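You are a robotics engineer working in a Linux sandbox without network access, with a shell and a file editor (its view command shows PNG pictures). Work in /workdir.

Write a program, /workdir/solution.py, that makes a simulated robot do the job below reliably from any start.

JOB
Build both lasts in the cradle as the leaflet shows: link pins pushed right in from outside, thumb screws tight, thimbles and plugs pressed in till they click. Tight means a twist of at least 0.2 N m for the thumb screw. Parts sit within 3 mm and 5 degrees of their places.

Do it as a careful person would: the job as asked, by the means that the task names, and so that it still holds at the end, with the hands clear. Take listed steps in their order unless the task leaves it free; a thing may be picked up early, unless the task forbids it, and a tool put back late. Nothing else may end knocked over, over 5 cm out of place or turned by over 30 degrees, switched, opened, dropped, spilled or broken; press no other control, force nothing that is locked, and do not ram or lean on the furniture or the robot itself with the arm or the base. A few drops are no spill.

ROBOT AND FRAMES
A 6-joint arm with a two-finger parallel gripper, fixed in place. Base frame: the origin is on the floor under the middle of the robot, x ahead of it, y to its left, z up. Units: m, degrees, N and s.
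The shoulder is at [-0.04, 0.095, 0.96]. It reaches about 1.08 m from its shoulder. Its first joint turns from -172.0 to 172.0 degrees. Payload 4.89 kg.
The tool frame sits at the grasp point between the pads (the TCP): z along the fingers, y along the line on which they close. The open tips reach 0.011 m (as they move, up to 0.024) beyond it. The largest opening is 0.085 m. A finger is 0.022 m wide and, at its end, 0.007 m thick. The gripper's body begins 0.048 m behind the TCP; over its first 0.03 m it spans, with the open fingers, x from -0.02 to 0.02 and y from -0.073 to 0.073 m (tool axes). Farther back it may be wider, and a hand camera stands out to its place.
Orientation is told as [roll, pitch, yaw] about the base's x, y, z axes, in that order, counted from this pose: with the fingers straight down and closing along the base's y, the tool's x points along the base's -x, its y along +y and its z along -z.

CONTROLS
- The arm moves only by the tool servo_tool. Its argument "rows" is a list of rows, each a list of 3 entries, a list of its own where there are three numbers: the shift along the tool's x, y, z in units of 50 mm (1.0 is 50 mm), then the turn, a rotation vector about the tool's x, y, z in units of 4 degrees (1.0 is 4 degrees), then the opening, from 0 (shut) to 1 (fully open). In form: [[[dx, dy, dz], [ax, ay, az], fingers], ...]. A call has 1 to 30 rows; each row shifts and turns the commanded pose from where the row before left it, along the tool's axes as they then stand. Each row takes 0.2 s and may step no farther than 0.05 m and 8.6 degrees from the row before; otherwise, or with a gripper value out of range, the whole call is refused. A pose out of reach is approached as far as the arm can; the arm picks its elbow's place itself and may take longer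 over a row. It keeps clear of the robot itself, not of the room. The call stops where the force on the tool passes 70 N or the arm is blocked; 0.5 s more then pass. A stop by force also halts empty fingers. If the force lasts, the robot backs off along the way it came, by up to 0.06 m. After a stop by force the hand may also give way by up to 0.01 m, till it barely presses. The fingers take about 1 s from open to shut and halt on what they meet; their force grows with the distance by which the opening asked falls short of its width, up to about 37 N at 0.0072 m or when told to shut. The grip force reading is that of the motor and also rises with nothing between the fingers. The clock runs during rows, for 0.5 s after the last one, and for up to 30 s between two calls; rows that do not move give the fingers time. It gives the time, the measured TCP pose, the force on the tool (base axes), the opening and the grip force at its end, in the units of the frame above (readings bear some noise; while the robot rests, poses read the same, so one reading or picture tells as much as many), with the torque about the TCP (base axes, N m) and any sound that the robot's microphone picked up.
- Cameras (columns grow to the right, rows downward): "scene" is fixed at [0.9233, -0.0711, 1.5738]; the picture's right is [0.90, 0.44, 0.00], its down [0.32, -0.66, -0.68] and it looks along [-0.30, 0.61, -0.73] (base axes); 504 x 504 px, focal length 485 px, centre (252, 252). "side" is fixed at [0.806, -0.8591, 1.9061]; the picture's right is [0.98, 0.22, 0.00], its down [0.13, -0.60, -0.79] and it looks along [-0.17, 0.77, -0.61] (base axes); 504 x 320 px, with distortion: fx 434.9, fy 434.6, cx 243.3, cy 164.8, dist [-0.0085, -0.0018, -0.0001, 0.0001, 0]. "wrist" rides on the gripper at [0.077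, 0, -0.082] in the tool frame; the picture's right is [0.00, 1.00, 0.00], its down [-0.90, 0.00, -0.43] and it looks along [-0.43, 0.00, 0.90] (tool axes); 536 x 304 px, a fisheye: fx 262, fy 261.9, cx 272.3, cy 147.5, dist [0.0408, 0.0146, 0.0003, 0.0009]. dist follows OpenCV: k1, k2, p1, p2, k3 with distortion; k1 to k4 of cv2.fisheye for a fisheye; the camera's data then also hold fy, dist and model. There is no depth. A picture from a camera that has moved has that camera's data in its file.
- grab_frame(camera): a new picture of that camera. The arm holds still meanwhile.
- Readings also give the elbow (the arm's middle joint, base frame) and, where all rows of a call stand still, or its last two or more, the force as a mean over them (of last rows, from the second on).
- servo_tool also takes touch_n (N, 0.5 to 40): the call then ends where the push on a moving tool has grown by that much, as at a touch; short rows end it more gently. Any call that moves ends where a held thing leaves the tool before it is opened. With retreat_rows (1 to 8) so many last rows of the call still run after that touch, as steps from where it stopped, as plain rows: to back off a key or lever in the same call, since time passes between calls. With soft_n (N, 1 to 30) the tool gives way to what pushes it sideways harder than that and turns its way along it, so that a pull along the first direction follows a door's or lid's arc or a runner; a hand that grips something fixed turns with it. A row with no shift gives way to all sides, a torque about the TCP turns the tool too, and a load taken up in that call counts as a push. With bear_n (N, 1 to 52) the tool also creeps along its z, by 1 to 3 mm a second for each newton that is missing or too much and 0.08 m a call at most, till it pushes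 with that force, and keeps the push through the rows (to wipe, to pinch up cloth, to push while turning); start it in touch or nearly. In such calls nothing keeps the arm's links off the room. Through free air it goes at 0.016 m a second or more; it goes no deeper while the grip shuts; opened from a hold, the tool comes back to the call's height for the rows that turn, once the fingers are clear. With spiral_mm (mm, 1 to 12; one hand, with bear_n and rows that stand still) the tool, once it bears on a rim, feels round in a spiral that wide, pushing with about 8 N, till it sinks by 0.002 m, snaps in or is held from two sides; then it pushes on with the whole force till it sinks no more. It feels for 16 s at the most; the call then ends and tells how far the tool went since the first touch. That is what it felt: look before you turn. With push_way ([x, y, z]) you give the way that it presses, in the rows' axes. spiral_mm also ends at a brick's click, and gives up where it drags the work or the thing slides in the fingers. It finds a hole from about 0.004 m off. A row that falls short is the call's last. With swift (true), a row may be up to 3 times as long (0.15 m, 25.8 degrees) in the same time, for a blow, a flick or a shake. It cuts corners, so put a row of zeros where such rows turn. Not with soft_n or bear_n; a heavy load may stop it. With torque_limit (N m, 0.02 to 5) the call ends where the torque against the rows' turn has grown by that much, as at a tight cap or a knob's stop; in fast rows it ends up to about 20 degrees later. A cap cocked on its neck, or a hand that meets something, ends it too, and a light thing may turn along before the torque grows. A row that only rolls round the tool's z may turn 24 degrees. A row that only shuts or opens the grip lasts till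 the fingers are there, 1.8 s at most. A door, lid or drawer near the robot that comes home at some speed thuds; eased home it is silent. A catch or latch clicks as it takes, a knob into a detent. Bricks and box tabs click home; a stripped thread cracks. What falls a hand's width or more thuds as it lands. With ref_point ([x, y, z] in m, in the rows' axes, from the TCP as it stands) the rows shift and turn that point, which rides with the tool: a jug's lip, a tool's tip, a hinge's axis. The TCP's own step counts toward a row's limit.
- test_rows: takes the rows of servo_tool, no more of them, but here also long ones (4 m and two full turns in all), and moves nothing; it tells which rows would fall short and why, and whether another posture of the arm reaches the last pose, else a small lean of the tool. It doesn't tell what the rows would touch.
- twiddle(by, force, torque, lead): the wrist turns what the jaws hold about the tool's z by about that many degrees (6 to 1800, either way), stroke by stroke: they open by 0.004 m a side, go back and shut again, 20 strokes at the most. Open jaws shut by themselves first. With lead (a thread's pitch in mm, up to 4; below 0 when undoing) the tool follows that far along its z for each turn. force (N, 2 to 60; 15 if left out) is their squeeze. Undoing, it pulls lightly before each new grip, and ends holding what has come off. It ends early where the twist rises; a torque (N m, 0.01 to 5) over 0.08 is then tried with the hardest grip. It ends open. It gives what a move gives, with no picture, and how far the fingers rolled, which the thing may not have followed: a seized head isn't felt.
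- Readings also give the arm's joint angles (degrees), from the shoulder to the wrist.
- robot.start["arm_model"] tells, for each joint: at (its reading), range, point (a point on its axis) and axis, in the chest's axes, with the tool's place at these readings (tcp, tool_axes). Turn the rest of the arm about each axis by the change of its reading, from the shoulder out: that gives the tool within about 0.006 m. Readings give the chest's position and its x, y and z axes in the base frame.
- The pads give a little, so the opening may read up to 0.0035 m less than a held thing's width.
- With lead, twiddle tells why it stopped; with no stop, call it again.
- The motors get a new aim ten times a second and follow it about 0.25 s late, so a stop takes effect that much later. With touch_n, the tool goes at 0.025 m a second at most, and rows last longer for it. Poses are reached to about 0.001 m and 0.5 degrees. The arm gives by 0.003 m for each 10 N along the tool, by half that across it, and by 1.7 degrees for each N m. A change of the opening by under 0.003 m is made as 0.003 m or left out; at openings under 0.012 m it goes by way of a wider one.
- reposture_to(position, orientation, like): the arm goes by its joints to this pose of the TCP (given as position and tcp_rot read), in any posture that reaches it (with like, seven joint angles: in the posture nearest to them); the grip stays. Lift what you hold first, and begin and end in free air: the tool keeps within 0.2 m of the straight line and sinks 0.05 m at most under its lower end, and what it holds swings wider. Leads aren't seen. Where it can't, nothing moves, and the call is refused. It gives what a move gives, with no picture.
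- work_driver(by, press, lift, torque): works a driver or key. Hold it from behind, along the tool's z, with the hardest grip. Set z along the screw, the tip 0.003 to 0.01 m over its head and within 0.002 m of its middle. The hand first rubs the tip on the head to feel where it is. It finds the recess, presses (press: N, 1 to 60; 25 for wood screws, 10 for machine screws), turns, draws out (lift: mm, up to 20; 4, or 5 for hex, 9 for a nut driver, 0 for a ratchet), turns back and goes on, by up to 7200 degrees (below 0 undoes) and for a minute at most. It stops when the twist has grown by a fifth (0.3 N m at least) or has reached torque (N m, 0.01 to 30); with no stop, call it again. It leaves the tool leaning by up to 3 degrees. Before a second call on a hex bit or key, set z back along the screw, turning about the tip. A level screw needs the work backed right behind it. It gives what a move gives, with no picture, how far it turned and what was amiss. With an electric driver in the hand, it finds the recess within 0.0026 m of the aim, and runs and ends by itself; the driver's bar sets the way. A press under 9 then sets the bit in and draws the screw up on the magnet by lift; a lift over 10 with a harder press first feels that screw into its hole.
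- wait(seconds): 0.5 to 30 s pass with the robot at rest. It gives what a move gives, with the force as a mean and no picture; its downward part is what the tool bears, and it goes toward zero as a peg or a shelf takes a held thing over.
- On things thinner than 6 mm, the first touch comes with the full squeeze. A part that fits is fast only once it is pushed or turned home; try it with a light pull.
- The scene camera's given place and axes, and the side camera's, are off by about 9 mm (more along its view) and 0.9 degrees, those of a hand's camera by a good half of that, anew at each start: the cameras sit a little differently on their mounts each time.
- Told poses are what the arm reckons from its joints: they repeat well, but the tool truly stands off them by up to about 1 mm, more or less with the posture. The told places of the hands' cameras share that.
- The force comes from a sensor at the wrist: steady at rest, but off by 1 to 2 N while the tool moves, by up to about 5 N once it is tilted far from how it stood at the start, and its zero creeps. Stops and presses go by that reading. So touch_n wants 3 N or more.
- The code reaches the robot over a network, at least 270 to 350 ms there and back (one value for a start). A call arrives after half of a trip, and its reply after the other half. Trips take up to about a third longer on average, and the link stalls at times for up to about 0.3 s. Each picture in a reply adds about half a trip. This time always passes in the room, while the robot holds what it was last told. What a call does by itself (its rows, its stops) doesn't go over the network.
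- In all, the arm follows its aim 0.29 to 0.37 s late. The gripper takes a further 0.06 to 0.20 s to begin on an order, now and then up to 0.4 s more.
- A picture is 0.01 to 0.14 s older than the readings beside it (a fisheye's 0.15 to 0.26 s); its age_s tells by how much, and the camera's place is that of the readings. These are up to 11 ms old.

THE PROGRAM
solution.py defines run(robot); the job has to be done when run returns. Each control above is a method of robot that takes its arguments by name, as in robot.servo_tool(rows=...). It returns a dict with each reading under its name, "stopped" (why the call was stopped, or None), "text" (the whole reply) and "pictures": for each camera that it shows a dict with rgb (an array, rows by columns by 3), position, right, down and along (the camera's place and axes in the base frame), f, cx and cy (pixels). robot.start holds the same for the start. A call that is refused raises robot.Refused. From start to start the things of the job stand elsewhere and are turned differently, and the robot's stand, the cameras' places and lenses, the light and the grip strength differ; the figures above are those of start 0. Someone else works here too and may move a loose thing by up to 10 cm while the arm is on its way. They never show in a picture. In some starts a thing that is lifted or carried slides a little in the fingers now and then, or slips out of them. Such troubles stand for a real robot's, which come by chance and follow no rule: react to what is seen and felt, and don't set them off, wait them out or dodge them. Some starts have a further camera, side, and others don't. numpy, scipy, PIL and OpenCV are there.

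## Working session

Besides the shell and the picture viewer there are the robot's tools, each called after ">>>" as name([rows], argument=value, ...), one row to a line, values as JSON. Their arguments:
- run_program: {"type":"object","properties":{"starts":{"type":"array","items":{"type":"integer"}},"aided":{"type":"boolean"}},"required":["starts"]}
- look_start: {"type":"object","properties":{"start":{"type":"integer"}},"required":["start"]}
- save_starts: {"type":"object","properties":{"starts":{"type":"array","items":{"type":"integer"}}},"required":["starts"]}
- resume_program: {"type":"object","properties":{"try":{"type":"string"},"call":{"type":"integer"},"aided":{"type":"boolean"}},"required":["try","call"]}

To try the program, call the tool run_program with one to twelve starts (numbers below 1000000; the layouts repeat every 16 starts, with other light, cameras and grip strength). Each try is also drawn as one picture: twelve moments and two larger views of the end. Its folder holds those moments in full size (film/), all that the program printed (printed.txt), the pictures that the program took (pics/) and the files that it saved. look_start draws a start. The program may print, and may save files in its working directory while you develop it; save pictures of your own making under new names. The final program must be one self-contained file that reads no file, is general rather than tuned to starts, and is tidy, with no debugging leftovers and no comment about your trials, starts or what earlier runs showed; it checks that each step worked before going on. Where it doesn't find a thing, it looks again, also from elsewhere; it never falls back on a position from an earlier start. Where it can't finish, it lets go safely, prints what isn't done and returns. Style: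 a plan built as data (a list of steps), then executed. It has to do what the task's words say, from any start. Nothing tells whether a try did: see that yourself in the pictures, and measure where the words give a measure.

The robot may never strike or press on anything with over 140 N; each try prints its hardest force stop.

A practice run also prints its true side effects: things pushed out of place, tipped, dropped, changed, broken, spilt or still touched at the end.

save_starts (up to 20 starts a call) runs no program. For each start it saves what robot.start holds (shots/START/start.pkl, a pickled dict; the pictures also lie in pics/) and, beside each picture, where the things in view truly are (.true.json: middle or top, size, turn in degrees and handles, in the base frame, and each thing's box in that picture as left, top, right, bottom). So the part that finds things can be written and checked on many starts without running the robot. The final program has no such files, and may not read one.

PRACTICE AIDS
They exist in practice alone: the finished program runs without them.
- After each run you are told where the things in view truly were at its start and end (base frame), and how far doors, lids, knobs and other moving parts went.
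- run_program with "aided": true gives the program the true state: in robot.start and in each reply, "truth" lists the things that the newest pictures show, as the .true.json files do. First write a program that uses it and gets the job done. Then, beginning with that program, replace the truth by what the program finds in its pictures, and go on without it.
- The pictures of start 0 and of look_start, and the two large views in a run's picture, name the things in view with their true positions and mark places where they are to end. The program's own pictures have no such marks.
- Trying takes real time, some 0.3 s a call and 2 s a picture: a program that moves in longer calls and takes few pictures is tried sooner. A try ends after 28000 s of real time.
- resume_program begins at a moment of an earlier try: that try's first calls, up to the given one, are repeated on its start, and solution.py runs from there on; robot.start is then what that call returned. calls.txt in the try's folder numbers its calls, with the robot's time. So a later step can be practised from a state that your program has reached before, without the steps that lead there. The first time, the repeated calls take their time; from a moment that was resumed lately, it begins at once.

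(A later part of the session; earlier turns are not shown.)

```bash
cd /workdir; cat src/c_vision.py src/d_hand.py
```

```text
# ---------------------------------------------------------------- pictures

class View:
    """A picture with its camera. mount is the camera's true frame in its told one."""

    def __init__(self, picture, white=(1, 1, 1), mount=np.eye(4), tool=None):
        axes = np.array([picture["right"], picture["down"], picture["along"]], float).T
        self.told = frame(picture["position"])
        self.told[:3, :3] = Rotation.from_matrix(axes).as_matrix()
        self.T, self.tool = self.told @ mount, tool
        self.focal = np.array([picture["f"], picture.get("fy", picture["f"])])
        self.centre = np.array([picture["cx"], picture["cy"]])
        self.fisheye = picture.get("model") == "fisheye"
        self.dist = np.r_[picture.get("dist", []), np.zeros(5)]
        self.rgb = (picture["rgb"] / np.asarray(white, float)).astype(np.float32)
        self.hidden, self.blockers = np.zeros(self.rgb.shape[:2], np.uint8), []

    def pixels(self, Q):
        """Where points given in the camera's frame show."""
        r = np.hypot(Q[..., 0], Q[..., 1]) + 1e-12
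        t, k = np.arctan2(r, Q[..., 2]), self.dist
        t = t if self.fisheye else np.tan(np.minimum(t, 1.2))
        s = t * t
        bent = t * (1 + s * (k[0] + s * (k[1] + (s * (k[2] + s * k[3]) if self.fisheye else 0))))
        return Q[..., :2] * (bent / r)[..., None] * self.focal + self.centre

    def project(self, points):
        return self.pixels(apply(inv(self.T), points))

    def shows(self, uv, margin=4):
        size = np.array(self.hidden.shape[::-1])
        at = np.clip(np.round(uv), 0, size - 1).astype(int)
        return ((uv >= margin) & (uv < size - margin)).all(-1) & (self.hidden[at[..., 1], at[..., 0]] == 0)

    def sample(self, uv):
        flat = np.atleast_3d(uv.T).T.astype(np.float32)
        found = cv2.remap(self.rgb, flat, None, cv2.INTER_CUBIC, borderMode=cv2.BORDER_REPLICATE)
        return found.reshape(uv.shape[:-1] + (3,))

    def without(self, bodies):
        """The view, less what the convex hulls of these sets of points cover."""
        twin = copy.copy(self)
        twin.hidden = self.hidden.copy()
        for points in bodies:
            cv2.fillConvexPoly(twin.hidden, cv2.convexHull(np.round(self.project(points)).astype(np.int32)), 1)
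        return twin

    def behind(self, things):
        """The view, less what these things stand in front of."""
        twin = copy.copy(self)
        twin.blockers = [(thing.shape, inv(thing.T) @ self.T) for thing in things]
        return twin

    def sees(self, Q):
        """Whether the way to points given in the camera's frame is free."""
        free = np.ones(len(Q), bool)
        for shape, camera in self.blockers:
            free &= shape.hit(camera[:3, 3], Q @ camera[:3, :3].T) > 0.995
        return free

    def faces(self, point):
        """Whether a point shows."""
        return self.shows(self.project([point]))[0] and self.sees(apply(inv(self.T), [point]))[0]

    def silhouette(self, shape, T):
        rings = np.round(16 * self.project(apply(T, shape.corners))).astype(np.int32).reshape(-1, shape.ring, 2)
        mask = np.zeros_like(self.hidden)
        for k in range(len(rings) - 1):
            cv2.fillConvexPoly(mask, cv2.convexHull(rings[k:k + 2].reshape(-1, 2)), 1, shift=4)
        return mask

    def close_up(self, point, cell, half):
        """The part of the view round a point, as a plain camera that is aimed at it would show it."""
        twin, way = copy.copy(self), point - self.T[:3, 3]
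        right = unit(np.cross(self.T[:3, 1], way))
        twin.T = frame(self.T[:3, 3])
        twin.T[:3, :3] = np.array([right, np.cross(unit(way), right), unit(way)]).T
        twin.fisheye, twin.dist, twin.focal, twin.centre = False, np.zeros(5), norm(way) / cell, half
        gx, gy = np.meshgrid(*[np.arange(-half, half + 1) * cell] * 2)
        uv = self.project(apply(twin.T, np.dstack([gx, gy, np.full(gx.shape, norm(way))])))
        twin.rgb, twin.hidden = self.sample(uv), np.uint8(~self.shows(uv, 1))
        return twin

    def unmasked(self):
        twin = copy.copy(self)
        twin.hidden = np.zeros_like(self.hidden)
        return twin


def has_colour(rgb, colour):
    weights, least = colour
    return rgb @ np.float32(weights) > least * (rgb.max(-1) + 10)


SLOPE = np.float32([[1, 2, 2, 1.5, 0, -1.5, -2, -2, -1]])


@dataclass
class Edges:
    """Points of a shape and the edges found for them in one view."""
    points: np.ndarray
    found: np.ndarray
    across: np.ndarray
    sought: int


def find_edges(view, seen, curve, colour, reach):
    """Looks across a curve of a shape, up to reach pixels, for where its colour ends."""
    points, along, out = curve
    uv, ahead, aside = (view.pixels(apply(seen, points + 0.1 * MM * way)) for way in (0, along, out))
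    along = unit(ahead - uv)
    across = along[:, ::-1] * (1, -1)
    across *= np.sign(((aside - uv) * across).sum(1))[:, None]
    shown = view.shows(uv) & view.shows(uv + 3 * across) & view.shows(uv - 3 * across) & view.sees(apply(seen, points))
    points, uv, along, across = points[shown], uv[shown], along[shown], across[shown]
    if not len(points):
        return Edges(points, uv, across, 0)
    steps = np.arange(-reach - 3, reach + 3.1, 0.5)
    line = uv[:, None] + steps[:, None] * across[:, None]
    rgb = sum(view.sample(line + k * along[:, None]) for k in (-1, 0, 1)) / 3
    if colour is STEEL:
        drop = np.linalg.norm(cv2.filter2D(np.log(np.abs(rgb) + 12), -1, SLOPE), axis=-1)
        fits = drop[:, 6:-6] > 0.5
    else:
        value = rgb @ np.float32(colour[0])
        drop, inner, outer = cv2.filter2D(value, -1, SLOPE), value[:, :-12], value[:, 12:]
        fits = inner > 0.65 * outer if colour[1] is None else has_colour(rgb[:, :-12], colour) & (outer < 0.4 * inner)
    merit = np.where(fits, drop[:, 6:-6], 0) * np.exp(-0.5 * (steps[6:-6] / reach) ** 2)
    rows, i = np.arange(len(uv)), merit.argmax(1) + 6
    good = merit[rows, i - 6] > 0
    for _ in range(3):
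        i = np.clip(i + (drop[rows, i + 1] > drop[rows, i]) - (drop[rows, i - 1] > drop[rows, i]), 2, len(steps) - 3)
    a, b, c = drop[rows, i - 1], drop[rows, i], drop[rows, i + 1]
    good &= (b >= a) & (b >= c)
    at = steps[i] + 0.25 * (a - c) / np.minimum(a - 2 * b + c, -1e-6)
    return Edges(points[good], (uv + at[:, None] * across)[good], across[good], len(uv))


@dataclass
class Fit:
    values: np.ndarray
    support: float
    error: float
    count: int
    doubt: np.ndarray
    T: np.ndarray = None
    merit: float = 0.0


def fit(sights, spread, reach):
    """Finds the values at which shapes lie best on the edges in the pictures.

    sights(values) lists (view, shape, the shape's frame in the camera's); the values are
    expected within spread of zero, and the edges within reach pixels.
    """
    spread = np.asarray(spread, float)
    values, free = np.zeros(len(spread)), np.flatnonzero(spread)
    reaches = [reach]
    while reaches[-1] > 2:
        reaches.append(max(2, int(reaches[-1] * 0.65)))
    for reach in reaches + [2]:
        edges = []
        for k, (view, shape, seen) in enumerate(sights(values)):
            eye = inv(seen)[:3, 3]
            edges.append((k, 0.1, find_edges(view, seen, shape.outline(eye), shape.colour, reach)))
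            edges.append((k, 0.28, find_edges(view, seen, shape.rims(eye), HOLE, min(reach, 4))))

        def misses(v):
            now = sights(v)
            return np.concatenate([((now[k][0].pixels(apply(now[k][2], e.points)) - e.found) * e.across).sum(1) - shrink
                                   for k, shrink, e in edges])

        miss = misses(values)
        slopes = np.stack([(misses(values + 0.01 * step) - miss) / 0.01 for step in np.eye(len(values))[free]], 1)
        change, prior = np.zeros(len(free)), np.diag(spread[free] ** -2.0)
        for _ in range(6):
            weights = 0.5 / (1 + ((miss + slopes @ change) / (0.25 * reach)) ** 2)
            normal = (slopes.T * weights) @ slopes + prior
            change = -np.linalg.solve(normal, (slopes.T * weights) @ miss + prior @ values[free])
        values[free] += change
    miss = np.abs(miss + slopes @ change)
    doubt = np.zeros(len(spread))
    doubt[free] = np.sqrt(np.diag(np.linalg.inv(normal)))
    sought = sum(e.sought for _, _, e in edges)
    return Fit(values, (miss < 1.2).sum() / max(sought, 1), float(np.minimum(miss, 1.5).mean()) if len(miss) else 9.0,
               int((miss < 1.2).sum()), doubt)


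ON_BENCH = (30, 30, 0, 0, 0, 20)


def locate(shape, T, views, spread=ON_BENCH, reach=10, axes=None):
    """Refines the frame T of a shape; spread tells how far it may shift and turn about its middle, in its own or other axes."""
    about = T.copy() if axes is None else axes.copy()
    about[:3, 3] = apply(T, shape.middle)
    back, cameras = inv(about) @ T, [inv(view.T) for view in views]

    def sights(v):
        now = about @ nudge(v) @ back
        return [(view, shape, camera @ now) for view, camera in zip(views, cameras)]

    result = fit(sights, spread, reach)
    result.T = about @ nudge(result.values) @ back
    return result


class Chart:
    """A grid over the bench, seen from above."""
    CELL = 0.005

    def __init__(self, T, half_x, half_y):
        self.T = T
        self.x, self.y = np.meshgrid(np.arange(-half_x, half_x, self.CELL), np.arange(-half_y, half_y, self.CELL))

    def points(self, z):
        return apply(self.T, np.dstack([self.x, self.y, z + np.zeros(self.x.shape)]))

    def cells(self, points):
        """The rows and columns over which points lie."""
        at = np.round((apply(inv(self.T), points)[..., 1::-1] - (self.y[0, 0], self.x[0, 0])) / self.CELL).astype(int)
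        return tuple(np.moveaxis(np.clip(at, 0, np.array(self.x.shape) - 1), -1, 0))

    def look(self, view, z):
        """The colours that a view shows at height z, and where it shows any."""
        uv = view.project(self.points(z))
        return view.sample(uv), view.shows(uv, 1)

    def stencil(self, outline, yaw, size):
        mask = np.zeros((size, size), np.uint8)
        corners = apply(frame(yaw=yaw), outline)[:, :2] / self.CELL + size // 2
        cv2.fillConvexPoly(mask, cv2.convexHull(np.round(corners * 16).astype(np.int32)), 1, shift=4)
        return mask

    def search(self, layers, yaws, count, apart, rim_weight):
        """The best places for outlines on maps, as (score, frame); layers lists (map, outline)."""
        size = 2 * int(max(np.abs(outline).max() for _, outline in layers) * 1.45 / self.CELL) + 9
        scores = []
        for yaw in yaws:
            total, area = 0, 0
            for chart, outline in layers:
                inside = self.stencil(outline, yaw, size)
                rim = cv2.dilate(inside, np.ones((7, 7))) - cv2.dilate(inside, np.ones((3, 3)))
                total += cv2.filter2D(np.float32(chart), -1, np.float32(inside - rim * rim_weight * inside.sum() / rim.sum()),
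                                      borderType=cv2.BORDER_CONSTANT)
                area += inside.sum()
            scores.append(total / area)
        scores, found = np.array(scores), []
        for _ in range(count):
            k, j, i = np.unravel_index(scores.argmax(), scores.shape)
            found.append((scores[k, j, i], self.T @ frame((self.x[j, i], self.y[j, i], 0), yaws[k])))
            near = np.hypot(self.x - self.x[j, i], self.y - self.y[j, i]) < apart
            scores[np.abs(wrap(yaws - yaws[k])) < 50] -= 9 * near
        return found


def cradle_candidates(view):
    """Places within reach where a view shows a dark plate of the cradle's size on a light bench."""
    chart = Chart(frame((0, 0, BENCH_Z + CRADLE_Z * MM)), 1.15, 1.15)
    rgb, shown = chart.look(view, 0)
    grey, level = rgb.mean(-1), np.percentile(view.rgb.mean(-1), 75)
    plain = rgb.max(-1) - rgb.min(-1) < 0.16 * level
    dark = plain & (grey < 0.58 * level) & (grey > 0.15 * level)
    light = grey > 0.72 * level
    radius = np.hypot(chart.x, chart.y)
    marks = shown * (radius > 0.3) * (radius < 1.12) * (1.0 * dark - 1.0 * light)
    found = chart.search([(marks, SHAPES["cradle"].corners)], np.arange(-90.0, 90, 5), 3, 0.15, 1.0)
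    toes_away = [(score, T if T[:3, 0] @ T[:3, 3] > 0 else T @ frame(yaw=180)) for score, T in found]
    return [(score, T) for score, T in toes_away if score > 0.7]


def bench_white(view, cradle):
    """The tint of the bench in a strip round the cradle."""
    chart = Chart(cradle, 0.19, 0.17)
    rgb, shown = chart.look(view, -CRADLE_Z * MM)
    rgb = rgb[shown & ((abs(chart.x) > 0.165) | (abs(chart.y) > 0.145))]
    tint = np.median(rgb[rgb.min(1) > np.median(rgb.min(1))], 0)
    return tint / tint.mean()


def calibrate(views, cradle):
    """Fits the hand camera's mount and the cradle's frame together to views of the cradle and the open fingers."""
    tool = np.mean([inv(view.told) @ view.tool for view in views], 0)
    bare = [view.unmasked() for view in views]

    def sights(v):
        back, plate = inv(nudge(v[:6])), cradle @ nudge(v[6:])
        return ([(view, SHAPES["cradle"], back @ inv(view.told) @ plate) for view in views]
                + [(view, shape, back @ tool @ T) for view in bare for shape, T in OPEN_PADS])

    result = fit(sights, (8, 8, 10, 1.5, 1.5, 1.5, 20, 20, 1.5, 0.3, 0.3, 5), 16)
    result.T = cradle @ nudge(result.values[6:] * (1, 1, 1, 0, 0, 1))
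    return result


def coloured_share(shape, T, views):
    """How much of a shape at T the views show in its colour."""
    points = apply(T, shape.middle + 0.85 * (shape.skin[::5] - shape.middle))
    hits = []
    for view in views:
        uv = view.project(points)
        hits += list(has_colour(view.sample(uv), shape.colour)[view.shows(uv)])
    return np.mean(hits) if hits else 0.0


def overlap(shape, T, other, U):
    """The share of a shape's surface that lies over another's ground plan."""
    plan = cv2.convexHull(np.float32(apply(U, other.corners)[:, :2] / MM))
    points = apply(T, shape.skin[::9])[:, :2] / MM
    return np.mean([cv2.pointPolygonTest(plan, tuple(p), False) > 0 for p in points])


def search(kind, views, chart, count):
    """The likeliest places of a shape that stands on the bench, as fits, the best first."""
    shape = SHAPES[kind]
    top, layers = shape.corners[:, 2].max(), []
    for z in top * np.array([0.9] if kind == "tray" else [0.15, 0.45, 0.75]):
        looks = [chart.look(view, z) for view in views]
        seen = sum(shown for _, shown in looks)
        coloured = sum(shown & has_colour(rgb, shape.colour) for rgb, shown in looks)
        layers.append(((coloured / (seen + 0.1)) ** 3, shape.skin[shape.skin[:, 2] > z] - shape.middle * (1, 1, 0)))
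    yaws = np.arange(0.0, 90 if kind == "tray" else 360, 7.5)
    fits = []
    for score, T in chart.search(layers, yaws, count, 0.04, 0.4):
        if score > 0.15:
            result = locate(shape, T @ frame(-shape.middle * (1, 1, 0)), views, reach=7)
            result.merit = coloured_share(shape, result.T, views)
            fits.append(result)
    return sorted(fits, key=lambda f: -f.support * f.merit)


# ---------------------------------------------------------------- things that have fallen

def contours(image, faint):
    """For each pixel, how clear an edge it lies on, as a vector at twice the edge's angle."""
    image = cv2.GaussianBlur(image, (0, 0), 0.7)
    gx, gy = (np.atleast_3d(cv2.Sobel(image, -1, *order, scale=0.125)) for order in ((1, 0), (0, 1)))
    xx, yy, xy = (gx * gx).sum(-1), (gy * gy).sum(-1), (gx * gy).sum(-1)
    return np.dstack([xx - yy, 2 * xy]) / (xx + yy + faint ** 2)[..., None]


def unexplained(view, colour, things):
    """What the known things do not account for in a view: two maps of edges, and one of a colour."""
    edges, tint = contours(np.log(np.abs(view.rgb) + 12), 0.06), np.zeros(view.hidden.shape)
    if colour is STEEL:
        edges[has_colour(cv2.blur(view.rgb, (2, 2)), GREEN)] = 0
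    else:
        tint += 2 * has_colour(view.rgb, colour) - 1
    for thing in things:
        mask = view.silhouette(thing.shape, thing.T)
        wide, core = (grow(mask, np.ones((3, 3))) > 0 for grow in (cv2.dilate, cv2.erode))
        alike = (thing.kind in WOODEN) == (colour is GREEN) and thing.kind not in FLAT
        edges[wide if alike else wide & ~core] *= 0.3
        if thing.kind not in FLAT:
            tint[wide & (alike | (tint < 0))] = 0
    return np.float32(np.dstack([edges, tint]) * (cv2.dilate(view.hidden, np.ones((5, 5))) == 0)[..., None])


def oddness(points, views, colour, things):
    """How much of what the known things do not account for the views show at a grid of points."""
    total, seen = 0, 0
    for view in views:
        signs, uv = unexplained(view, colour, things), view.project(points)
        odd = signs[..., 0] ** 2 + signs[..., 1] ** 2 if colour is STEEL else np.maximum(signs[..., 2], 0)
        weight = view.shows(uv) / np.linalg.norm(points - view.T[:3, 3], axis=-1) ** 2
        total, seen = total + weight * cv2.remap(cv2.blur(odd, (3, 3)), np.float32(uv), None, cv2.INTER_LINEAR), seen + weight
    return total / (seen + 1)


def attitudes(kind):
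    """Turns of a shape, evenly spread, that differ in its looks."""
    if kind in ROUND:
        axis, count, rolls = ROUND[kind], 450, [0]
    elif kind in WOODEN:
        axis, count, rolls = Z, 110, range(0, 360, 20)
    else:
        axis, count, rolls = Y, 240, range(0, 180, 12)
    return [frame(yaw=137.508 * k, pitch=math.degrees(math.acos(1 - (2 * k + 1) / count))) @ frame(yaw=roll) @ spin(90 * np.cross(axis, Z))
            for k in range(count // 2 if axis is Y else count) for roll in rolls]


def guesses(kind, point, views, things, turns):
    """For each turn of a shape its likeliest frame near a point, as (score, frame), the best first."""
    shape = SHAPES[kind]
    cell, half = max(shape.radius / 20, 0.9 * MM), 22
    slack = int(max(0.8 * shape.radius, 0.022) / cell)
    shifts = np.mgrid[(slice(-slack, slack + 1),) * 3].reshape(3, -1).T * cell
    shifts = shifts[np.linalg.norm(shifts, axis=1) < slack * cell]
    sights = []
    for view in views:
        wide = view.close_up(point, cell, half + slack + 3)
        column, row = np.round(wide.project(point + shifts) - half).astype(int).T
        sights.append((view.close_up(point, cell, half), unexplained(wide, shape.colour, things), row * (2 * slack + 7) + column))
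    found = []
    for turn in turns:
        T, scores = frame(point) @ turn @ frame(-shape.middle), 0
        for small, signs, at in sights:
            mask = np.float32(small.silhouette(shape, T))
            rim = contours(mask, 0.2)
            pattern = np.dstack([rim / np.hypot(*rim.T).sum(), mask / mask.sum()])
            scores = scores + cv2.matchTemplate(signs, pattern, cv2.TM_CCORR).ravel()[at] / len(sights)
        scores[shifts[:, 2] + apply(T, shape.corners)[:, 2].min() < BENCH_Z - 3 * cell] = -1
        found.append((scores.max(), shifted(T, shifts[scores.argmax()])))
    return sorted(found, key=lambda pair: -pair[0])


def settled(shape, T, levels):
    """T, laid on the side of the shape that is down and on one of some levels; None if it is not nearly so."""
    sides = ConvexHull(shape.corners - shape.middle).equations
    down, middle = sides[:, :3] @ T[:3, :3].T, apply(T, shape.middle)
    k = (-sides[:, 3] + (angle(down, -Z) > 12)).argmin()
    rise = min(np.asarray(levels) - sides[k, 3] - middle[2], key=abs)
    if angle(down[k], -Z) > 12 or abs(rise) > 6 * MM:
        return None
    return frame(middle + rise * Z) @ spin(angle(down[k], -Z) * unit(np.cross(Z, down[k]))) @ frame(-middle) @ T


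def fit_lying(kind, frames, views, levels):
    """The best of the fits that start from some frames, with the shape free or, if that fits as well, flat on a level."""
    shape, reach = SHAPES[kind], 10 if kind in WOODEN else 4
    if kind == "link plate":
        frames = frames + [T @ mm(z=-44, roll=180) for T in frames]
    free = [locate(shape, T, views, (5, 5, 5, 10, 10, 10), reach) for T in frames]
    rests = [settled(shape, result.T, levels) for result in free]
    flat = [locate(shape, T, views, (5, 5, 0, 0, 0, 10), reach, np.eye(4)) for T in rests if T is not None]
    for result in free + flat:
        result.merit = result.count * result.support ** 2 * (1.25 if any(result is other for other in flat) else 1)
    return max(free + flat, key=lambda result: result.merit)


# ---------------------------------------------------------------- the hand

FULL_OPENING, SHOULDER, WRIST_RADIUS = 0.085, np.array([0.06, 0, 0.96]), 0.068
CAMERA_AT, CAMERA_WAY = np.array([0.077, 0, -0.0812]), unit(np.array([-0.43, 0, 0.90]))


def wrist_axes(T):
    """For a frame of the tool: the wrist's middle, and the ways into it from the two joints before it."""
    wrist = T[:3, 3] - 0.242 * T[:3, 2]
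    x, y = wrist[:2] - SHOULDER[:2]
    swing = math.atan2(y, x) - math.asin(min(1, 0.1333 / math.hypot(x, y)))
    sideways = np.array([-math.sin(swing), math.cos(swing), 0])
    return wrist, unit(np.cross(T[:3, 2], sideways)), sideways


def wrist_joints(T):
    wrist, link, sideways = wrist_axes(T)
    return np.array([wrist, wrist - 0.0997 * link, wrist - 0.0997 * link - 0.1333 * sideways])


def span(T):
    """How far the arm has to stretch."""
    return norm(wrist_joints(T)[2] - SHOULDER)


def last_joint(T):
    link = wrist_axes(T)[1]
    return math.degrees(math.atan2(link @ T[:3, 1], -link @ T[:3, 0]))


def in_reach(T):
    return T[2, 2] < -0.45 and 0.25 < span(T) < 0.808 and abs(last_joint(T)) < 171


def pulled_in(T):
    """T, drawn towards the robot as far as the arm needs."""
    while span(T) > 0.803:
        T = shifted(T, -0.005 * unit(T[:3, 3] * (1, 1, 0)))
    return T


def between(A, B, step, turn=8.0):
    """Frames from A to B along a straight line, turning the way that the last joint allows."""
    roll_a, roll_b = last_joint(A), last_joint(B)
    A, B = A @ frame(yaw=-roll_a), B @ frame(yaw=-roll_b)
    whole = offset(A, B)
    count = max(1, math.ceil(norm(whole[:3]) * MM / step), math.ceil(norm(whole[3:] + Z * (roll_b - roll_a)) / turn))
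    return [A @ nudge(whole * s) @ frame(yaw=roll_a + s * (roll_b - roll_a)) for s in np.arange(1, count + 1) / count]


def tip_reach(opening):
    """How far the finger tips stand beyond the tool's frame."""
    return np.interp(opening / MM, (0, 20, 40, 55, 70, 81, 85), (24.2, 24.3, 23, 20.3, 16.8, 13, 11)) * MM


def box(x, y, z):
    """The corners of a box, from its three ranges in mm."""
    return np.array([(a, b, c) for a in x for b in y for c in z]) * MM


def finger_boxes(opening):
    """The ranges in mm that the pads and their links take up in the tool's frame."""
    half, tip = opening / 2 / MM, tip_reach(opening) / MM
    one = [((-11, 11), (half, half + 8), (tip - 38, tip)),
           ((-14, 14), (half + 2, half + 22), (tip - 50, tip - 30)),
           ((-19, 19), (half - 1, half + 31), (-70, tip - 44))]
    return np.array(one + [(x, (-y[1], -y[0]), z) for x, y, z in one])


BODY = np.array([((-20, 20), (-30, 30), (-70, -48)), ((-42, 42), (-45, 45), (-200, -64)), ((40, 106), (-22, 22), (-130, -72))])


@functools.cache
def hand_boxes(*openings):
    """The ranges in mm that the hand takes up with its fingers at some openings in mm, and their corners."""
    boxes = np.vstack([BODY] + [finger_boxes(opening * MM) for opening in openings])
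    return boxes, np.array([box(*ranges) for ranges in boxes])


def within(points, boxes, margin):
    """Whether a point comes within a margin of one of the boxes, all in mm."""
    low, high = boxes[..., 0] - margin, boxes[..., 1] + margin
    points = points[((points > low.min(0)) & (points < high.max(0))).all(1), None]
    return ((points > low) & (points < high)).all(2).any()


class Hand:
    """Moves the tool between frames and keeps the latest readings."""

    def __init__(self, robot):
        self.robot, self.clicks, self.slipped = robot, 0, False
        self.note(robot.start)
        self.aim, self.asked = self.pose, min(self.opening, FULL_OPENING)
        self.white, self.mount = np.ones(3), np.eye(4)

    def note(self, reply):
        roll, pitch, yaw = reply["tcp_rot"]
        self.pose = frame(reply["position"], yaw, pitch, roll) @ FINGERS_DOWN
        self.force, self.moment = np.array(reply["force"]), np.array(reply["moment"])
        self.opening, self.stopped = reply["opening"], reply["stopped"]
        self.clicks += bool(re.search(r"heard:.*(snap|click)", reply["text"]))
        self.slipped |= "left the tool" in (self.stopped or "")

    def _near(self, T):
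        miss = offset(self.pose, T)
        return norm(miss[:3]) < 2 and norm(miss[3:]) < 1.5

    def _send(self, path, **feel):
        steps = [offset(a, b) for a, b in zip(path, path[1:])]
        rows = [[(v[:3] / 50).tolist(), (v[3:] / 4).tolist(), self.asked / FULL_OPENING] for v in steps]
        self.note(self.robot.servo_tool(rows=rows, **feel))

    def go(self, *goals, opening=None, step=0.045, rest=2, **feel):
        """Moves through the goals; feel holds the options of servo_tool. Tells whether it went all the way."""
        if opening is not None:
            self.asked = opening
        path = [self.aim]
        for goal in goals:
            path += between(path[-1], goal, step)
        end = path[-1]
        path += [end] * rest
        for first in range(0, len(path) - 1, 30):
            self._send(path[first:first + 31], **feel)
            if self.stopped:
                break
        if not (self.stopped or feel or self._near(end)):
            self._send([end] * 5)
        self.aim = self.pose
        if self.stopped or norm(offset(self.pose, end)[:3]) > 4:
            return False
        # The motors' aim persists between calls, and the tool rests within half a millimetre of it.
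        self.aim = self.pose @ nudge(np.clip(offset(self.pose, end), -0.35, 0.35))
        self.aim[:3, 3] = np.clip(end[:3, 3], self.pose[:3, 3] - 0.55 * MM, self.pose[:3, 3] + 0.55 * MM)
        return True

    def shift(self, by, **options):
        return self.go(shifted(self.aim, by), **options)

    def grip(self, opening):
        self.go(opening=opening, rest=1)
        self.slipped = False

    def twiddle(self, by, torque):
        """Turns a screw, and tells how far the fingers rolled."""
        reply = self.robot.twiddle(by=by, force=15, torque=torque, lead=math.copysign(THREAD_PITCH, by))
        self.note(reply)
        self.aim, self.asked = self.pose, min(self.opening, FULL_OPENING)
        return abs(reply["fingers rolled"])

    def look(self):
        """A picture of the hand camera, with the fingers left out."""
        picture = self.robot.grab_frame(camera="wrist")["pictures"]["wrist"]
        view = View({**picture, "position": apply(self.pose, CAMERA_AT)}, self.white, self.mount, self.pose)
        return view.without(apply(self.pose, box(*ranges)) for ranges in finger_boxes(self.opening) + (-1.5, 1.5))
```

```bash
cd /workdir; cat src/e_bench.py src/f_grips.py
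```

```text
# ---------------------------------------------------------------- getting about

CLEAR_HEIGHT = 0.13      # over the bench, for the empty hand
CARRY_HEIGHT = 0.014     # over whatever lies below, for a load: it can't fall far
GROUND_GAP = 0.0008      # the least between the hand and the bench
CLEAR_OF_LEAFLET = 0.07  # in the cradle's x: the empty hand travels on the robot's side of this


def vantage(target, distance, yaw, pitch=10):
    """A frame of the tool in reach from which the camera looks at target."""
    for lean in np.arange(pitch, -31, -5):
        T = frame(yaw=yaw, pitch=lean) @ FINGERS_DOWN
        T[:3, 3] = target - T[:3, :3] @ (CAMERA_AT + distance * CAMERA_WAY)
        if in_reach(T):
            break
    return pulled_in(T)


def surroundings(x, y, leaflet_x):
    """The height over the bench that the leaflet and the neighbouring work may take up."""
    return np.maximum(np.clip((x - leaflet_x) / 0.55, 0, 0.4) * (abs(y) < 0.33), 0.16 * (abs(y) > 0.53))


class Obstacles:
    """Some things as they stand, for telling where the hand and its load have room."""

    def __init__(self, top, things, misses):
        self.top, self.chart, self.misses = top, Chart(top, 0.38, 0.6), misses
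        points = np.vstack([apply(thing.T, thing.shape.skin) for thing in things])
        self.points = points[points[:, 2] > top[2, 3] + 3 * MM]
        self.heights = np.zeros(self.chart.x.shape)
        np.maximum.at(self.heights, self.chart.cells(self.points), self.points[:, 2] - top[2, 3])
        self.relief = np.maximum(cv2.dilate(self.heights, np.ones((5, 5))), surroundings(self.chart.x, self.chart.y, 0.15))

    def headroom(self, points):
        """How far the lowest of each set of points is over what lies below it or close beside it."""
        return (points[..., 2] - self.top[2, 3] - self.relief[self.chart.cells(points)]).min(-1)

    def admit(self, T, *openings):
        """Whether the arm reaches T and touches nothing there, with the fingers at these openings in mm."""
        if not in_reach(T) or any(norm(offset(miss, T)) < 12 for miss in self.misses):
            return False
        boxes, corners = hand_boxes(*openings)
        corners, joints = apply(inv(self.top) @ T, corners), wrist_joints(T)
        x, y, z = np.vstack([corners[1], corners[2], apply(inv(self.top), joints) + WRIST_RADIUS * unit(X - Z)]).T
        if corners[..., 2].min() < GROUND_GAP or (z < surroundings(x, y, 0.18) + 0.006).any():
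            return False
        if any(np.linalg.norm(self.points - joint, axis=1).min() < WRIST_RADIUS for joint in joints if joint[2] < BENCH_Z + 0.22):
            return False
        return not within(apply(inv(T), self.points) / MM + 1.2 * Z, boxes, 2.0)


class Bench:
    """Knows where the things are, and takes the hand about among them."""

    def __init__(self, hand):
        self.hand, self.things, self.cradle = hand, [], None
        self.held, self.in_hand = None, None
        self.misses = []  # frames of the tool at which it has just failed to grip something

    @property
    def top(self):
        return self.cradle @ mm(z=-CRADLE_Z)

    @property
    def load(self):
        """The frame of the held thing."""
        return self.hand.pose @ self.in_hand

    def loose(self, kind):
        return [thing for thing in self.things if thing.kind == kind and not thing.built]

    def others(self, thing):
        return [other for other in self.things if other is not thing]

    def obstacles(self, but=None):
        return Obstacles(self.top, self.others(but), self.misses)

    def move(self, *goals, **options):
        if not self.hand.go(*goals, **options):
            raise Trouble(f"the arm did not get to where it was sent ({self.hand.stopped})")

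    def raised(self, T):
        """T, lifted till the empty hand passes over the things on the bench."""
        level = max([BENCH_Z + CLEAR_HEIGHT] + [thing.corners[:, 2].max() + 0.02 for thing in self.things])
        lowest = min(apply(T, box((-11, 11), (-50, 50), (24,)))[:, 2].min(), wrist_joints(T)[:, 2].min() - WRIST_RADIUS)
        return pulled_in(shifted(T, Z * max(0, level - lowest)))

    def travel(self, goal, opening=None):
        """Takes the empty hand up, across clear of the leaflet, and down to goal."""
        start, end = self.raised(self.hand.aim), self.raised(goal)
        way = [start, end, end, goal]
        if self.cradle is not None and norm(offset(start, end)) > 50:
            way[1:1] = [shifted(T, -self.cradle[:3, 0] * max(0, apply(inv(self.cradle), T[:3, 3])[0] - CLEAR_OF_LEAFLET))
                        for T in (start, end)]
        self.move(start, *way, opening=opening)

    def look_from(self, T):
        self.travel(T, FULL_OPENING)
        return self.hand.look()

    def carry(self, T):
        """Takes the held thing to T by the lowest of some arcs, keeping close over the things below."""
        start, goal, room = self.hand.aim, T @ inv(self.in_hand), self.obstacles(self.held)
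        hull = [np.mgrid[tuple(slice(low, high, 1j * math.ceil(1.5 + (high - low) / 22)) for low, high in ranges)]
                for ranges in np.vstack([finger_boxes(self.hand.opening), BODY])]
        hull = np.vstack([grid.reshape(3, -1).T * MM for grid in hull] + [apply(self.in_hand, self.held.shape.skin[::2])])
        path = [start] + between(start, goal, 0.016, 6)
        ball = WRIST_RADIUS * np.array([-Z, X - Z, -X - Z, Y - Z, -Y - Z])
        points = np.array([np.vstack([apply(U, hull), *(wrist_joints(U)[:, None] + ball)]) for U in path])
        lowest = np.array([apply(U @ self.in_hand, self.held.shape.corners)[:, 2].min() for U in path]) - self.top[2, 3]
        length, bulge = norm(goal[:2, 3] - start[:2, 3]), np.sin(np.linspace(0, np.pi, len(path)))
        arcs = []
        for a, b in itertools.product(np.linspace(-0.45, 0.45, 7), repeat=2):
            shifts = np.outer(bulge, length * np.array([a, b, 0]))
            lifts = np.pad(CARRY_HEIGHT - room.headroom(points + shifts[:, None]), 1, "edge")
            shifts[:, 2] = np.max([lifts[:-2], lifts[1:-1], lifts[2:]], 0)
            arc = [shifted(U, by) for U, by in zip(path, shifts)]
            brink = max(0, -0.14 - apply(inv(self.top), [U[:3, 3] for U in arc])[:, 0].min())
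            cost = np.mean(lowest + shifts[:, 2]) + 0.05 * math.hypot(a, b) + brink + any(span(U) > 0.806 for U in arc)
            arcs.append((cost, arc))
        arc = [pulled_in(U) for U in min(arcs, key=lambda pair: pair[0])[1]]
        self.move(arc[0], *arc, arc[-1], goal, step=0.022)


# ---------------------------------------------------------------- finding things

class Finder(Bench):
    """Finds the things on the bench."""

    def __init__(self, hand):
        super().__init__(hand)
        self.usual_edges, self.lost_at, self.lost_in = None, None, []

    def find_cradle(self):
        """Finds the cradle and, by it, how the hand camera sits on its mount."""
        hand, fixed = self.hand, self.hand.robot.start["pictures"]
        places = [T for name in ("scene", "side") if name in fixed for _, T in cradle_candidates(View(fixed[name]))]
        places += [frame(yaw=swing) @ frame((0.7, 0, BENCH_Z)) for swing in (45, 15, 75, -15, -45, -75)]
        for place in places:
            first = self.look_from(vantage(place[:3, 3], 0.40, heading(place), 15))
            found = [T for score, T in cradle_candidates(first) if score > 1.3]
            if not found:
                continue
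            hand.white = hand.white * bench_white(first, found[0])
            views = [self.look_from(vantage(found[0][:3, 3], distance, heading(found[0]) + turn, pitch))
                     for turn, pitch, distance in ((0, -20, 0.3), (-45, 0, 0.26), (-90, 10, 0.26),
                                                   (45, 0, 0.26), (90, 10, 0.26), (115, 0, 0.26))]
            result = calibrate(views, found[0])
            if result.support > 0.75:
                hand.mount, self.cradle = nudge(result.values[:6]), result.T
                self.things = [Thing("cradle", self.cradle)] + [Thing("peg", self.cradle @ mm(x, y)) for x, y in PEGS]
                return
        raise Trouble("the cradle was not found")

    def missing(self):
        return PARTS - Counter(thing.kind for thing in self.things)

    def find_parts(self, views):
        """Finds the wooden parts that stand upright on the bench."""
        self.things = [thing for thing in self.things if thing.built or thing.kind not in WOODEN]
        fits = [(result, kind) for kind in WOODEN if self.missing()[kind]
                for result in search(kind, views, Chart(self.top, 0.38, 0.6), 12) if result.support > 0.6 and result.merit > 0.9]
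        for result, kind in sorted(fits, key=lambda pair: -pair[0].support):
            if self.missing()[kind] and all(overlap(SHAPES[kind], result.T, thing.shape, thing.T) < (0.05 if thing.kind in FLAT else 0.25)
                                            for thing in self.things if thing.kind in WOODEN + FLAT):
                self.things.append(Thing(kind, result.T))

    def place_tray(self, tray, T):
        tray.T = T
        for thing in self.things:
            if thing.tray is tray:
                thing.T = T @ thing.in_tray

    def find_trays(self, views):
        """Finds both trays, each turned so that its plug and its screw are where they show."""
        def yellowness(T):
            spots = np.array([apply(T @ U, (0, 0, 0)) for kind, U in IN_TRAY if kind in ("plug", "thumb screw")])
            return np.mean([has_colour(view.sample(uv), YELLOW)[k] for view in views for uv in [view.project(spots)]
                            for k in np.flatnonzero(view.shows(uv))] or [0])

        found = []
        for result in search("tray", views, Chart(self.top, 0.38, 0.6), 6):
            if result.support > 0.5 and all(norm(result.T[:3, 3] - turns[0][:3, 3]) > 0.1 for turns in found):
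                found.append([result.T @ frame(yaw=turn) for turn in (0, 90, 180, 270)])
        for tray in self.loose("tray") if found else ():
            T = min(itertools.chain(*found), key=lambda T: norm(offset(tray.T, T)))
            if norm(offset(tray.T, T)) < 130:
                self.place_tray(tray, T)
        stocked = [T for turns in found for T in [max(turns, key=yellowness)] if yellowness(T) > 0.6]
        if not self.loose("tray") and len(stocked) >= 2:
            for tray in (Thing("tray", T) for T in stocked[:2]):
                self.things += [tray] + [Thing(kind, tray.T @ U, tray, U) for kind, U in IN_TRAY]

    def views_of(self, point):
        """Close views of a point from all sides that the arm gets to."""
        room, wide = self.obstacles(), FULL_OPENING / MM
        stands = [self.raised(vantage(point, 0.22, heading(self.cradle) + yaw, pitch))
                  for yaw, pitch in ((-125, -5), (-65, -12), (0, -15), (0, 25), (65, -12), (125, -5))]
        return [self.look_from(T) for T in stands if room.admit(T, wide)]

    def examine(self, kind, point, things, hints=()):
        """The best fit for a thing that lies in any way near a point, or None."""
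        near = [thing for thing in things if norm(thing.middle - point) < thing.shape.radius + 0.1]
        views, turns = [view.behind(near) for view in self.views_of(point)], attitudes(kind)
        if len(views) < 2:
            return None
        for _ in range(2):
            facing = [view for view in views if view.faces(point)]
            found = guesses(kind, point, facing if len(facing) > 2 else views, things, turns)
            point, turns = apply(found[0][1], SHAPES[kind].middle), [shifted(T, -T[:3, 3]) for _, T in found[:80]]
        likely = [T for score, T in found[:6] if score > (0.15 if SHAPES[kind].colour is STEEL else 0.35)] + list(hints)
        levels = self.top[2, 3] + MM * np.array([0, CRADLE_Z, TRAY_Z, CRADLE_Z + SHELF_Z])
        result = fit_lying(kind, likely, views, levels) if likely else None
        return result if result and result.support > 0.5 and result.count > 50 else None

    def odd_places(self, kind, views):
        """The places where something shows that may be a thing of this kind, the likeliest first."""
        shape, room = SHAPES[kind], self.obstacles()
        chart, points = room.chart, room.chart.points(room.heights + 0.35 * shape.radius)
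        odd = oddness(points, views, shape.colour, self.things)
        if shape.colour is STEEL:
            odd = np.maximum(odd - cv2.dilate(self.usual_edges, np.ones((3, 3))), 0)
        odd = cv2.GaussianBlur(odd * (abs(chart.x) < 0.26) * (abs(chart.y) < 0.53), (0, 0), 0.4 * shape.radius / chart.CELL)
        if self.lost_at is not None:
            odd /= 1 + (np.linalg.norm((points - self.lost_at)[..., :2], axis=-1) / 0.15) ** 2
        for _ in range(3):
            point = points[np.unravel_index(odd.argmax(), odd.shape)]
            yield point
            odd[np.linalg.norm((points - point)[..., :2], axis=-1) < max(shape.radius, 0.025)] = 0

    def find_stray(self, kind, views):
        """Finds a thing that has fallen: into the seat that it was over, or anywhere else."""
        hints = [T for lost, T in self.lost_in if lost == kind]
        places = [(apply(hints[0], SHAPES[kind].middle), hints)] if hints else []
        found = []
        for point, hints in places + [(point, ()) for point in self.odd_places(kind, views)]:
            result = self.examine(kind, point, self.things, hints)
            if result:
                misses = sum(norm(T[:3, 3] - apply(result.T, SHAPES[kind].middle)) < 0.04 for T in self.misses)
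                found.append((result.merit * 0.5 ** misses, result.T))
                if result.support > 0.75 and not misses:
                    break
        if found:
            self.things.append(Thing(kind, max(found, key=lambda pair: pair[0])[1]))

    def survey(self):
        """Finds what is loose on the bench, looking from other sides while something is missing."""
        for turn in (25, 55, 80):
            views = [self.look_from(vantage(apply(self.cradle, (x, y, 0)), 0.38, heading(self.cradle) + yaw))
                     for x, y, yaw in ((0, 0.3, turn), (0, 0.3, -turn), (-0.06, 0, 0), (0, -0.3, turn), (0, -0.3, -turn))]
            self.find_trays(views)
            self.find_parts(views)
            if not self.loose("tray"):
                continue
            if self.usual_edges is None:
                room = self.obstacles()
                self.usual_edges = oddness(room.chart.points(room.heights + 0.01), views, STEEL, self.things)
            for kind in self.missing().elements():
                self.find_stray(kind, views)
            if not self.missing():
                self.lost_at, self.lost_in = None, []
                return
        raise Trouble("not found: " + ", ".join(self.missing()))


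# ---------------------------------------------------------------- grips

@dataclass(frozen=True)
class Handling:
    """How a kind of thing is held and brought to its seat, in mm."""
    hold: tuple           # x and z of the finger tips in the thing's frame, for building it in
    width: float          # between the pads, there
    opening: float        # of the fingers on their way in and out
    pinches: tuple        # further places to hold it by, as (point, closing direction, width)
    rests: tuple          # groups of attitudes in which it stays on the bench, the handiest first
    tip: tuple            # the point that has to find its place
    lead: float           # how far before its seat the thing may first touch
    aside: float = 0      # how far it keeps along x from its neighbour until then
    short: float = 0      # how far before its seat it is let go
    slack: float = 6      # how much earlier it may get there if it has slid in the fingers
    way: tuple = (0, 0, -1)


UPRIGHT, ON_REAR, ON_FRONT = [frame()], [frame(pitch=-90)], [frame(pitch=90)]
ON_SIDE = [frame(roll=roll) for roll in (-97, 97)]
LYING = [mm(z=4, pitch=pitch) for pitch in (-90, 90)]  # a round thing is let go a little over the bench
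FOREPART_HANDLING = Handling((66, 4), 82, 85, (((66, 0, 13), Y, 82), ((104, 0, 18), Y, 77), ((13, 0, 20), Y, 55),
                                                ((38, 16, 25), Z, 50), ((38, -16, 25), Z, 50)),
                             (UPRIGHT, ON_REAR, ON_SIDE), (70, 0, 0), 24)
HANDLING = {
    "left forepart": FOREPART_HANDLING,
    "right forepart": FOREPART_HANDLING,
    "heel part": Handling((-55, 31), 54, 72, (((-52, 0, 36), Y, 55), ((-16, 0, 30), Y, 53), ((-19, 14, 25), Z, 50), ((-19, -14, 25), Z, 50)),
                          (UPRIGHT, ON_FRONT, ON_SIDE), (-50, 0, 0), 24, aside=-2.5),
    "cone block": Handling((38, 8), 41, 62, (((38, 0, 17), Y, 41), ((14, 0, 17), Y, 44), ((62, 0, 14), Y, 45), ((30, 5, 22), Z, 45), ((30, -5, 22), Z, 45)),
                           (UPRIGHT, ON_REAR, ON_SIDE), (40, 0, 0), 21, aside=2.5),
    "link plate": Handling((0, -14), 6, 20, (((0, 0, -22), X, 58), ((0, 0, -22), Z, 44), ((0, 0, -8), Y, 6), ((0, 0, -36), Y, 6),
                                             ((20, 0, -22), Y, 6), ((-20, 0, -22), Y, 6)),
                           (UPRIGHT, [frame(roll=90), frame(roll=-90)]), (0, 0, -44), 32),
    "link pin": Handling((-1.5, -8), 13.5, 24, (((6.5, 0, 0), Y, 13.5), ((30, 0, 0), Y, 5.5), ((30.5, 0, 0), X, 61)),
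                         (UPRIGHT,), (61, 0, 0), 52, slack=3, way=(1, 0, 0)),
    "thumb screw": Handling((0, -10), 26, 40, (((0, 0, -6.5), Y, 26), ((0, 0, -24), Y, 14), ((0, 0, -28.5), Z, 57)),
                            (LYING,), (0, 0, -57), 25, short=5.5),
    "thimble": Handling((0, -9), 21, 35, (((0, 0, -3), Y, 21), ((0, 0, -20), Y, 13.6), ((0, 0, -18), Z, 36)),
                        (UPRIGHT, LYING), (0, 0, -36), 34, short=7),
    "plug": Handling((0, -6), 16, 30, (((0, 0, -7), Y, 16), ((0, 0, -11), Z, 22)),
                     (UPRIGHT, LYING), (0, 0, -22), 15, short=4, slack=4),
}
STEEPEST = 62  # the most that the tool leans


@dataclass(frozen=True, eq=False)
class Grip:
    T: np.ndarray    # the tool's frame in the thing's
    width: float
    opening: float
    cost: float
    usual: bool = False
    builds: bool = False

    def lowest(self, T):
        """The height of the hand's lowest corner with the thing at T."""
        return apply(T @ self.T, hand_boxes(self.width, self.opening)[1])[..., 2].min()

    def fouls(self, shape):
        """Whether the thing is in the way of the hand that is to hold it."""
        skin = apply(inv(self.T), shape.skin) / MM
        return not self.usual and (within(skin, hand_boxes(self.opening)[0], 1) or within(skin, finger_boxes(self.width * MM), -3))

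    def has_room(self, T, room):
        tool = T @ self.T
        return in_reach(shifted(tool, 0.05 * Z)) and room.admit(tool, self.width, self.opening)


def from_above(x, z, width, pitch=0):
    """The tool's frame with the lowest corner of its finger tips at x and z, in mm."""
    corner = 11 * abs(math.sin(math.radians(pitch)))
    return mm(x, 0, z + corner, pitch=pitch) @ FINGERS_DOWN @ frame((0, 0, -tip_reach(width * MM)))


@functools.cache
def grips_of(kind):
    """All ways of holding a kind of thing: the usual ones, and those for a thing that is hard to get at."""
    how, wooden = HANDLING[kind], kind in WOODEN
    grips = [Grip(from_above(how.hold[0], how.hold[1] + up, how.width, pitch), how.width, how.opening, abs(pitch) + up - 100, True, True)
             for pitch in (0, -8, 8, -16) for up in ((0, 7) if wooden else (0, 3, 4.5) if kind == "link pin" else (0,))]
    depths, sides = ((14, 7), (0, 6, -6)) if wooden else ((9, 6, 3.5, 1.2), (0, 5, -5, 9.5, -9.5))
    for rank, (point, closing, width) in enumerate(how.pinches):
        opening, tip = min(width + (16 if wooden else 11), FULL_OPENING / MM), tip_reach(width * MM) / MM
        shifts = [(mm(side, 0, depth - tip, yaw=flip), 1.5 * (depths[0] - depth) + abs(side))
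                  for depth, side, flip in itertools.product(depths, sides, (0, 180))]
        for pitch in np.arange(0, 360, 7.5):
            T = mm(*point) @ spin(90 * np.cross(Y, closing)) @ frame(pitch=pitch)
            grips += [Grip(T @ U, width, opening, cost + 15 * min(rank, 2), builds=rank == 0 and ROUND.get(kind) is Z) for U, cost in shifts]
    return grips


def twins(kind, T):
    """Frames at which a thing lies just as it does at T."""
    if kind not in ROUND:
        return [T, T @ frame(yaw=180)] if kind == "link plate" else [T]
    axis, level = ROUND[kind], np.cross(Z, T[:3, :3] @ ROUND[kind]) @ T[:3, :3]
    if norm(level) > 0.15:
        T = T @ spin(axis * math.degrees(math.atan2(np.cross(Y, level) @ axis, Y @ level)))
    return [T @ spin(axis * turn) for turn in (0, 180, 30, -30, 150, -150, 60, -60, 120, -120, 90, -90)]


def possible_grips(kind, T, goals, room, building):
    """The grips for which there is room at T and that suit a goal's attitude, as (frame, grip, goal), the best first."""
    grips = [grip for grip in grips_of(kind) if grip.builds or not building]
    axes, costs = np.array([grip.T[:3, :3] for grip in grips]), np.array([grip.cost for grip in grips])
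    ways = []
    for (rank, twin), goal in itertools.product(enumerate(twins(kind, T)), goals):
        early, late = (angle(axes[:, :, 2] @ U[:3, :3].T, -Z) for U in (twin, goal))
        slope = abs(90 - angle(axes[:, :, 1] @ twin[:3, :3].T, Z))
        total = costs + (early ** 2 + late ** 2) / 100 + slope + 2 * rank
        ways += [(total[k], twin, grips[k], goal) for k in np.flatnonzero((np.maximum(early, late) < STEEPEST) & (slope < 46))]
    for _, twin, grip, goal in sorted(ways, key=lambda way: way[0]):
        if (min(grip.lowest(twin), grip.lowest(goal)) > room.top[2, 3] + GROUND_GAP
                and grip.has_room(twin, room) and not grip.fouls(SHAPES[kind])):
            yield twin, grip, goal


def stands(kind, T):
    """Whether a wooden part stands upright on the bench."""
    return kind in WOODEN and angle(T[:3, 2], Z) < 1 and abs(T[2, 3] - BENCH_Z) < 3.5 * MM


def direct_move(kind, T, seat, room):
    """How a thing can go straight from T to its seat, as (its frame, grip, its frame in the seat), or None."""
    if kind in WOODEN and not stands(kind, T):
        return None
    short = HANDLING[kind].short * MM * Z
    for twin, grip, _ in itertools.islice(possible_grips(kind, T, [seat], room, True), 150):
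        for goal in twins(kind, seat) if ROUND.get(kind) is Z else [seat]:
            if in_reach(shifted(goal @ grip.T, 0.05 * Z)) if grip.usual else grip.has_room(shifted(goal, short), room):
                return twin, grip, goal
    return None


def resting(kind, attitude, room):
    """The frame of a thing that rests in some attitude at the height of the bench, with its middle over the origin."""
    T = attitude @ frame(-SHAPES[kind].middle)
    return shifted(T, Z * (room.top[2, 3] + attitude[2, 3] - apply(T, SHAPES[kind].corners)[:, 2].min()))


def free_spots(kind, T, rest, room):
    """Frames at which a thing that rests so would be clear of all else, the handiest first."""
    shape, chart = SHAPES[kind], room.chart
    taken = (room.relief > 0) | (chart.x < -0.21) | (abs(chart.y) > 0.47)
    space = cv2.distanceTransform(np.uint8(~taken), cv2.DIST_L2, 5) * chart.CELL
    chosen = (space > 0.02) & (chart.x < 0.11) & (np.indices(space.shape) % 4 == 0).all(0)
    places = chart.points(0)[chosen] * (1, 1, 0)
    costs = np.linalg.norm(places - apply(T, shape.middle) * (1, 1, 0), axis=1) - 2.5 * np.minimum(space[chosen], shape.radius + 0.05)
    turned = sorted((frame(yaw=heading(chart.T) + yaw) @ rest for yaw in range(0, 360, 30)), key=lambda U: norm(offset(T, U)[3:]))
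    for place in places[costs.argsort()]:
        for spot in (shifted(U, place) for U in turned):
            if space[chart.cells(apply(spot, shape.skin))].min() > 0.008:
                yield spot


def detour(kind, T, seat, room, rests):
    """A move to the bench from where a thing can go on to its seat, by way of handier rests if need be, or None."""
    for level, attitudes in enumerate(rests):
        goals = [resting(kind, attitude, room) for attitude in attitudes]
        for twin, grip, rest in itertools.islice(possible_grips(kind, T, goals, room, False), 0, 25, 4):
            spots = (spot for spot in itertools.islice(free_spots(kind, twin, rest, room), 600) if grip.has_room(spot, room))
            for spot in itertools.islice(spots, 0, 40, 3):
                if seat is None or direct_move(kind, spot, seat, room) or detour(kind, spot, seat, room, rests[:level]):
                    return twin, grip, spot
    return None
```

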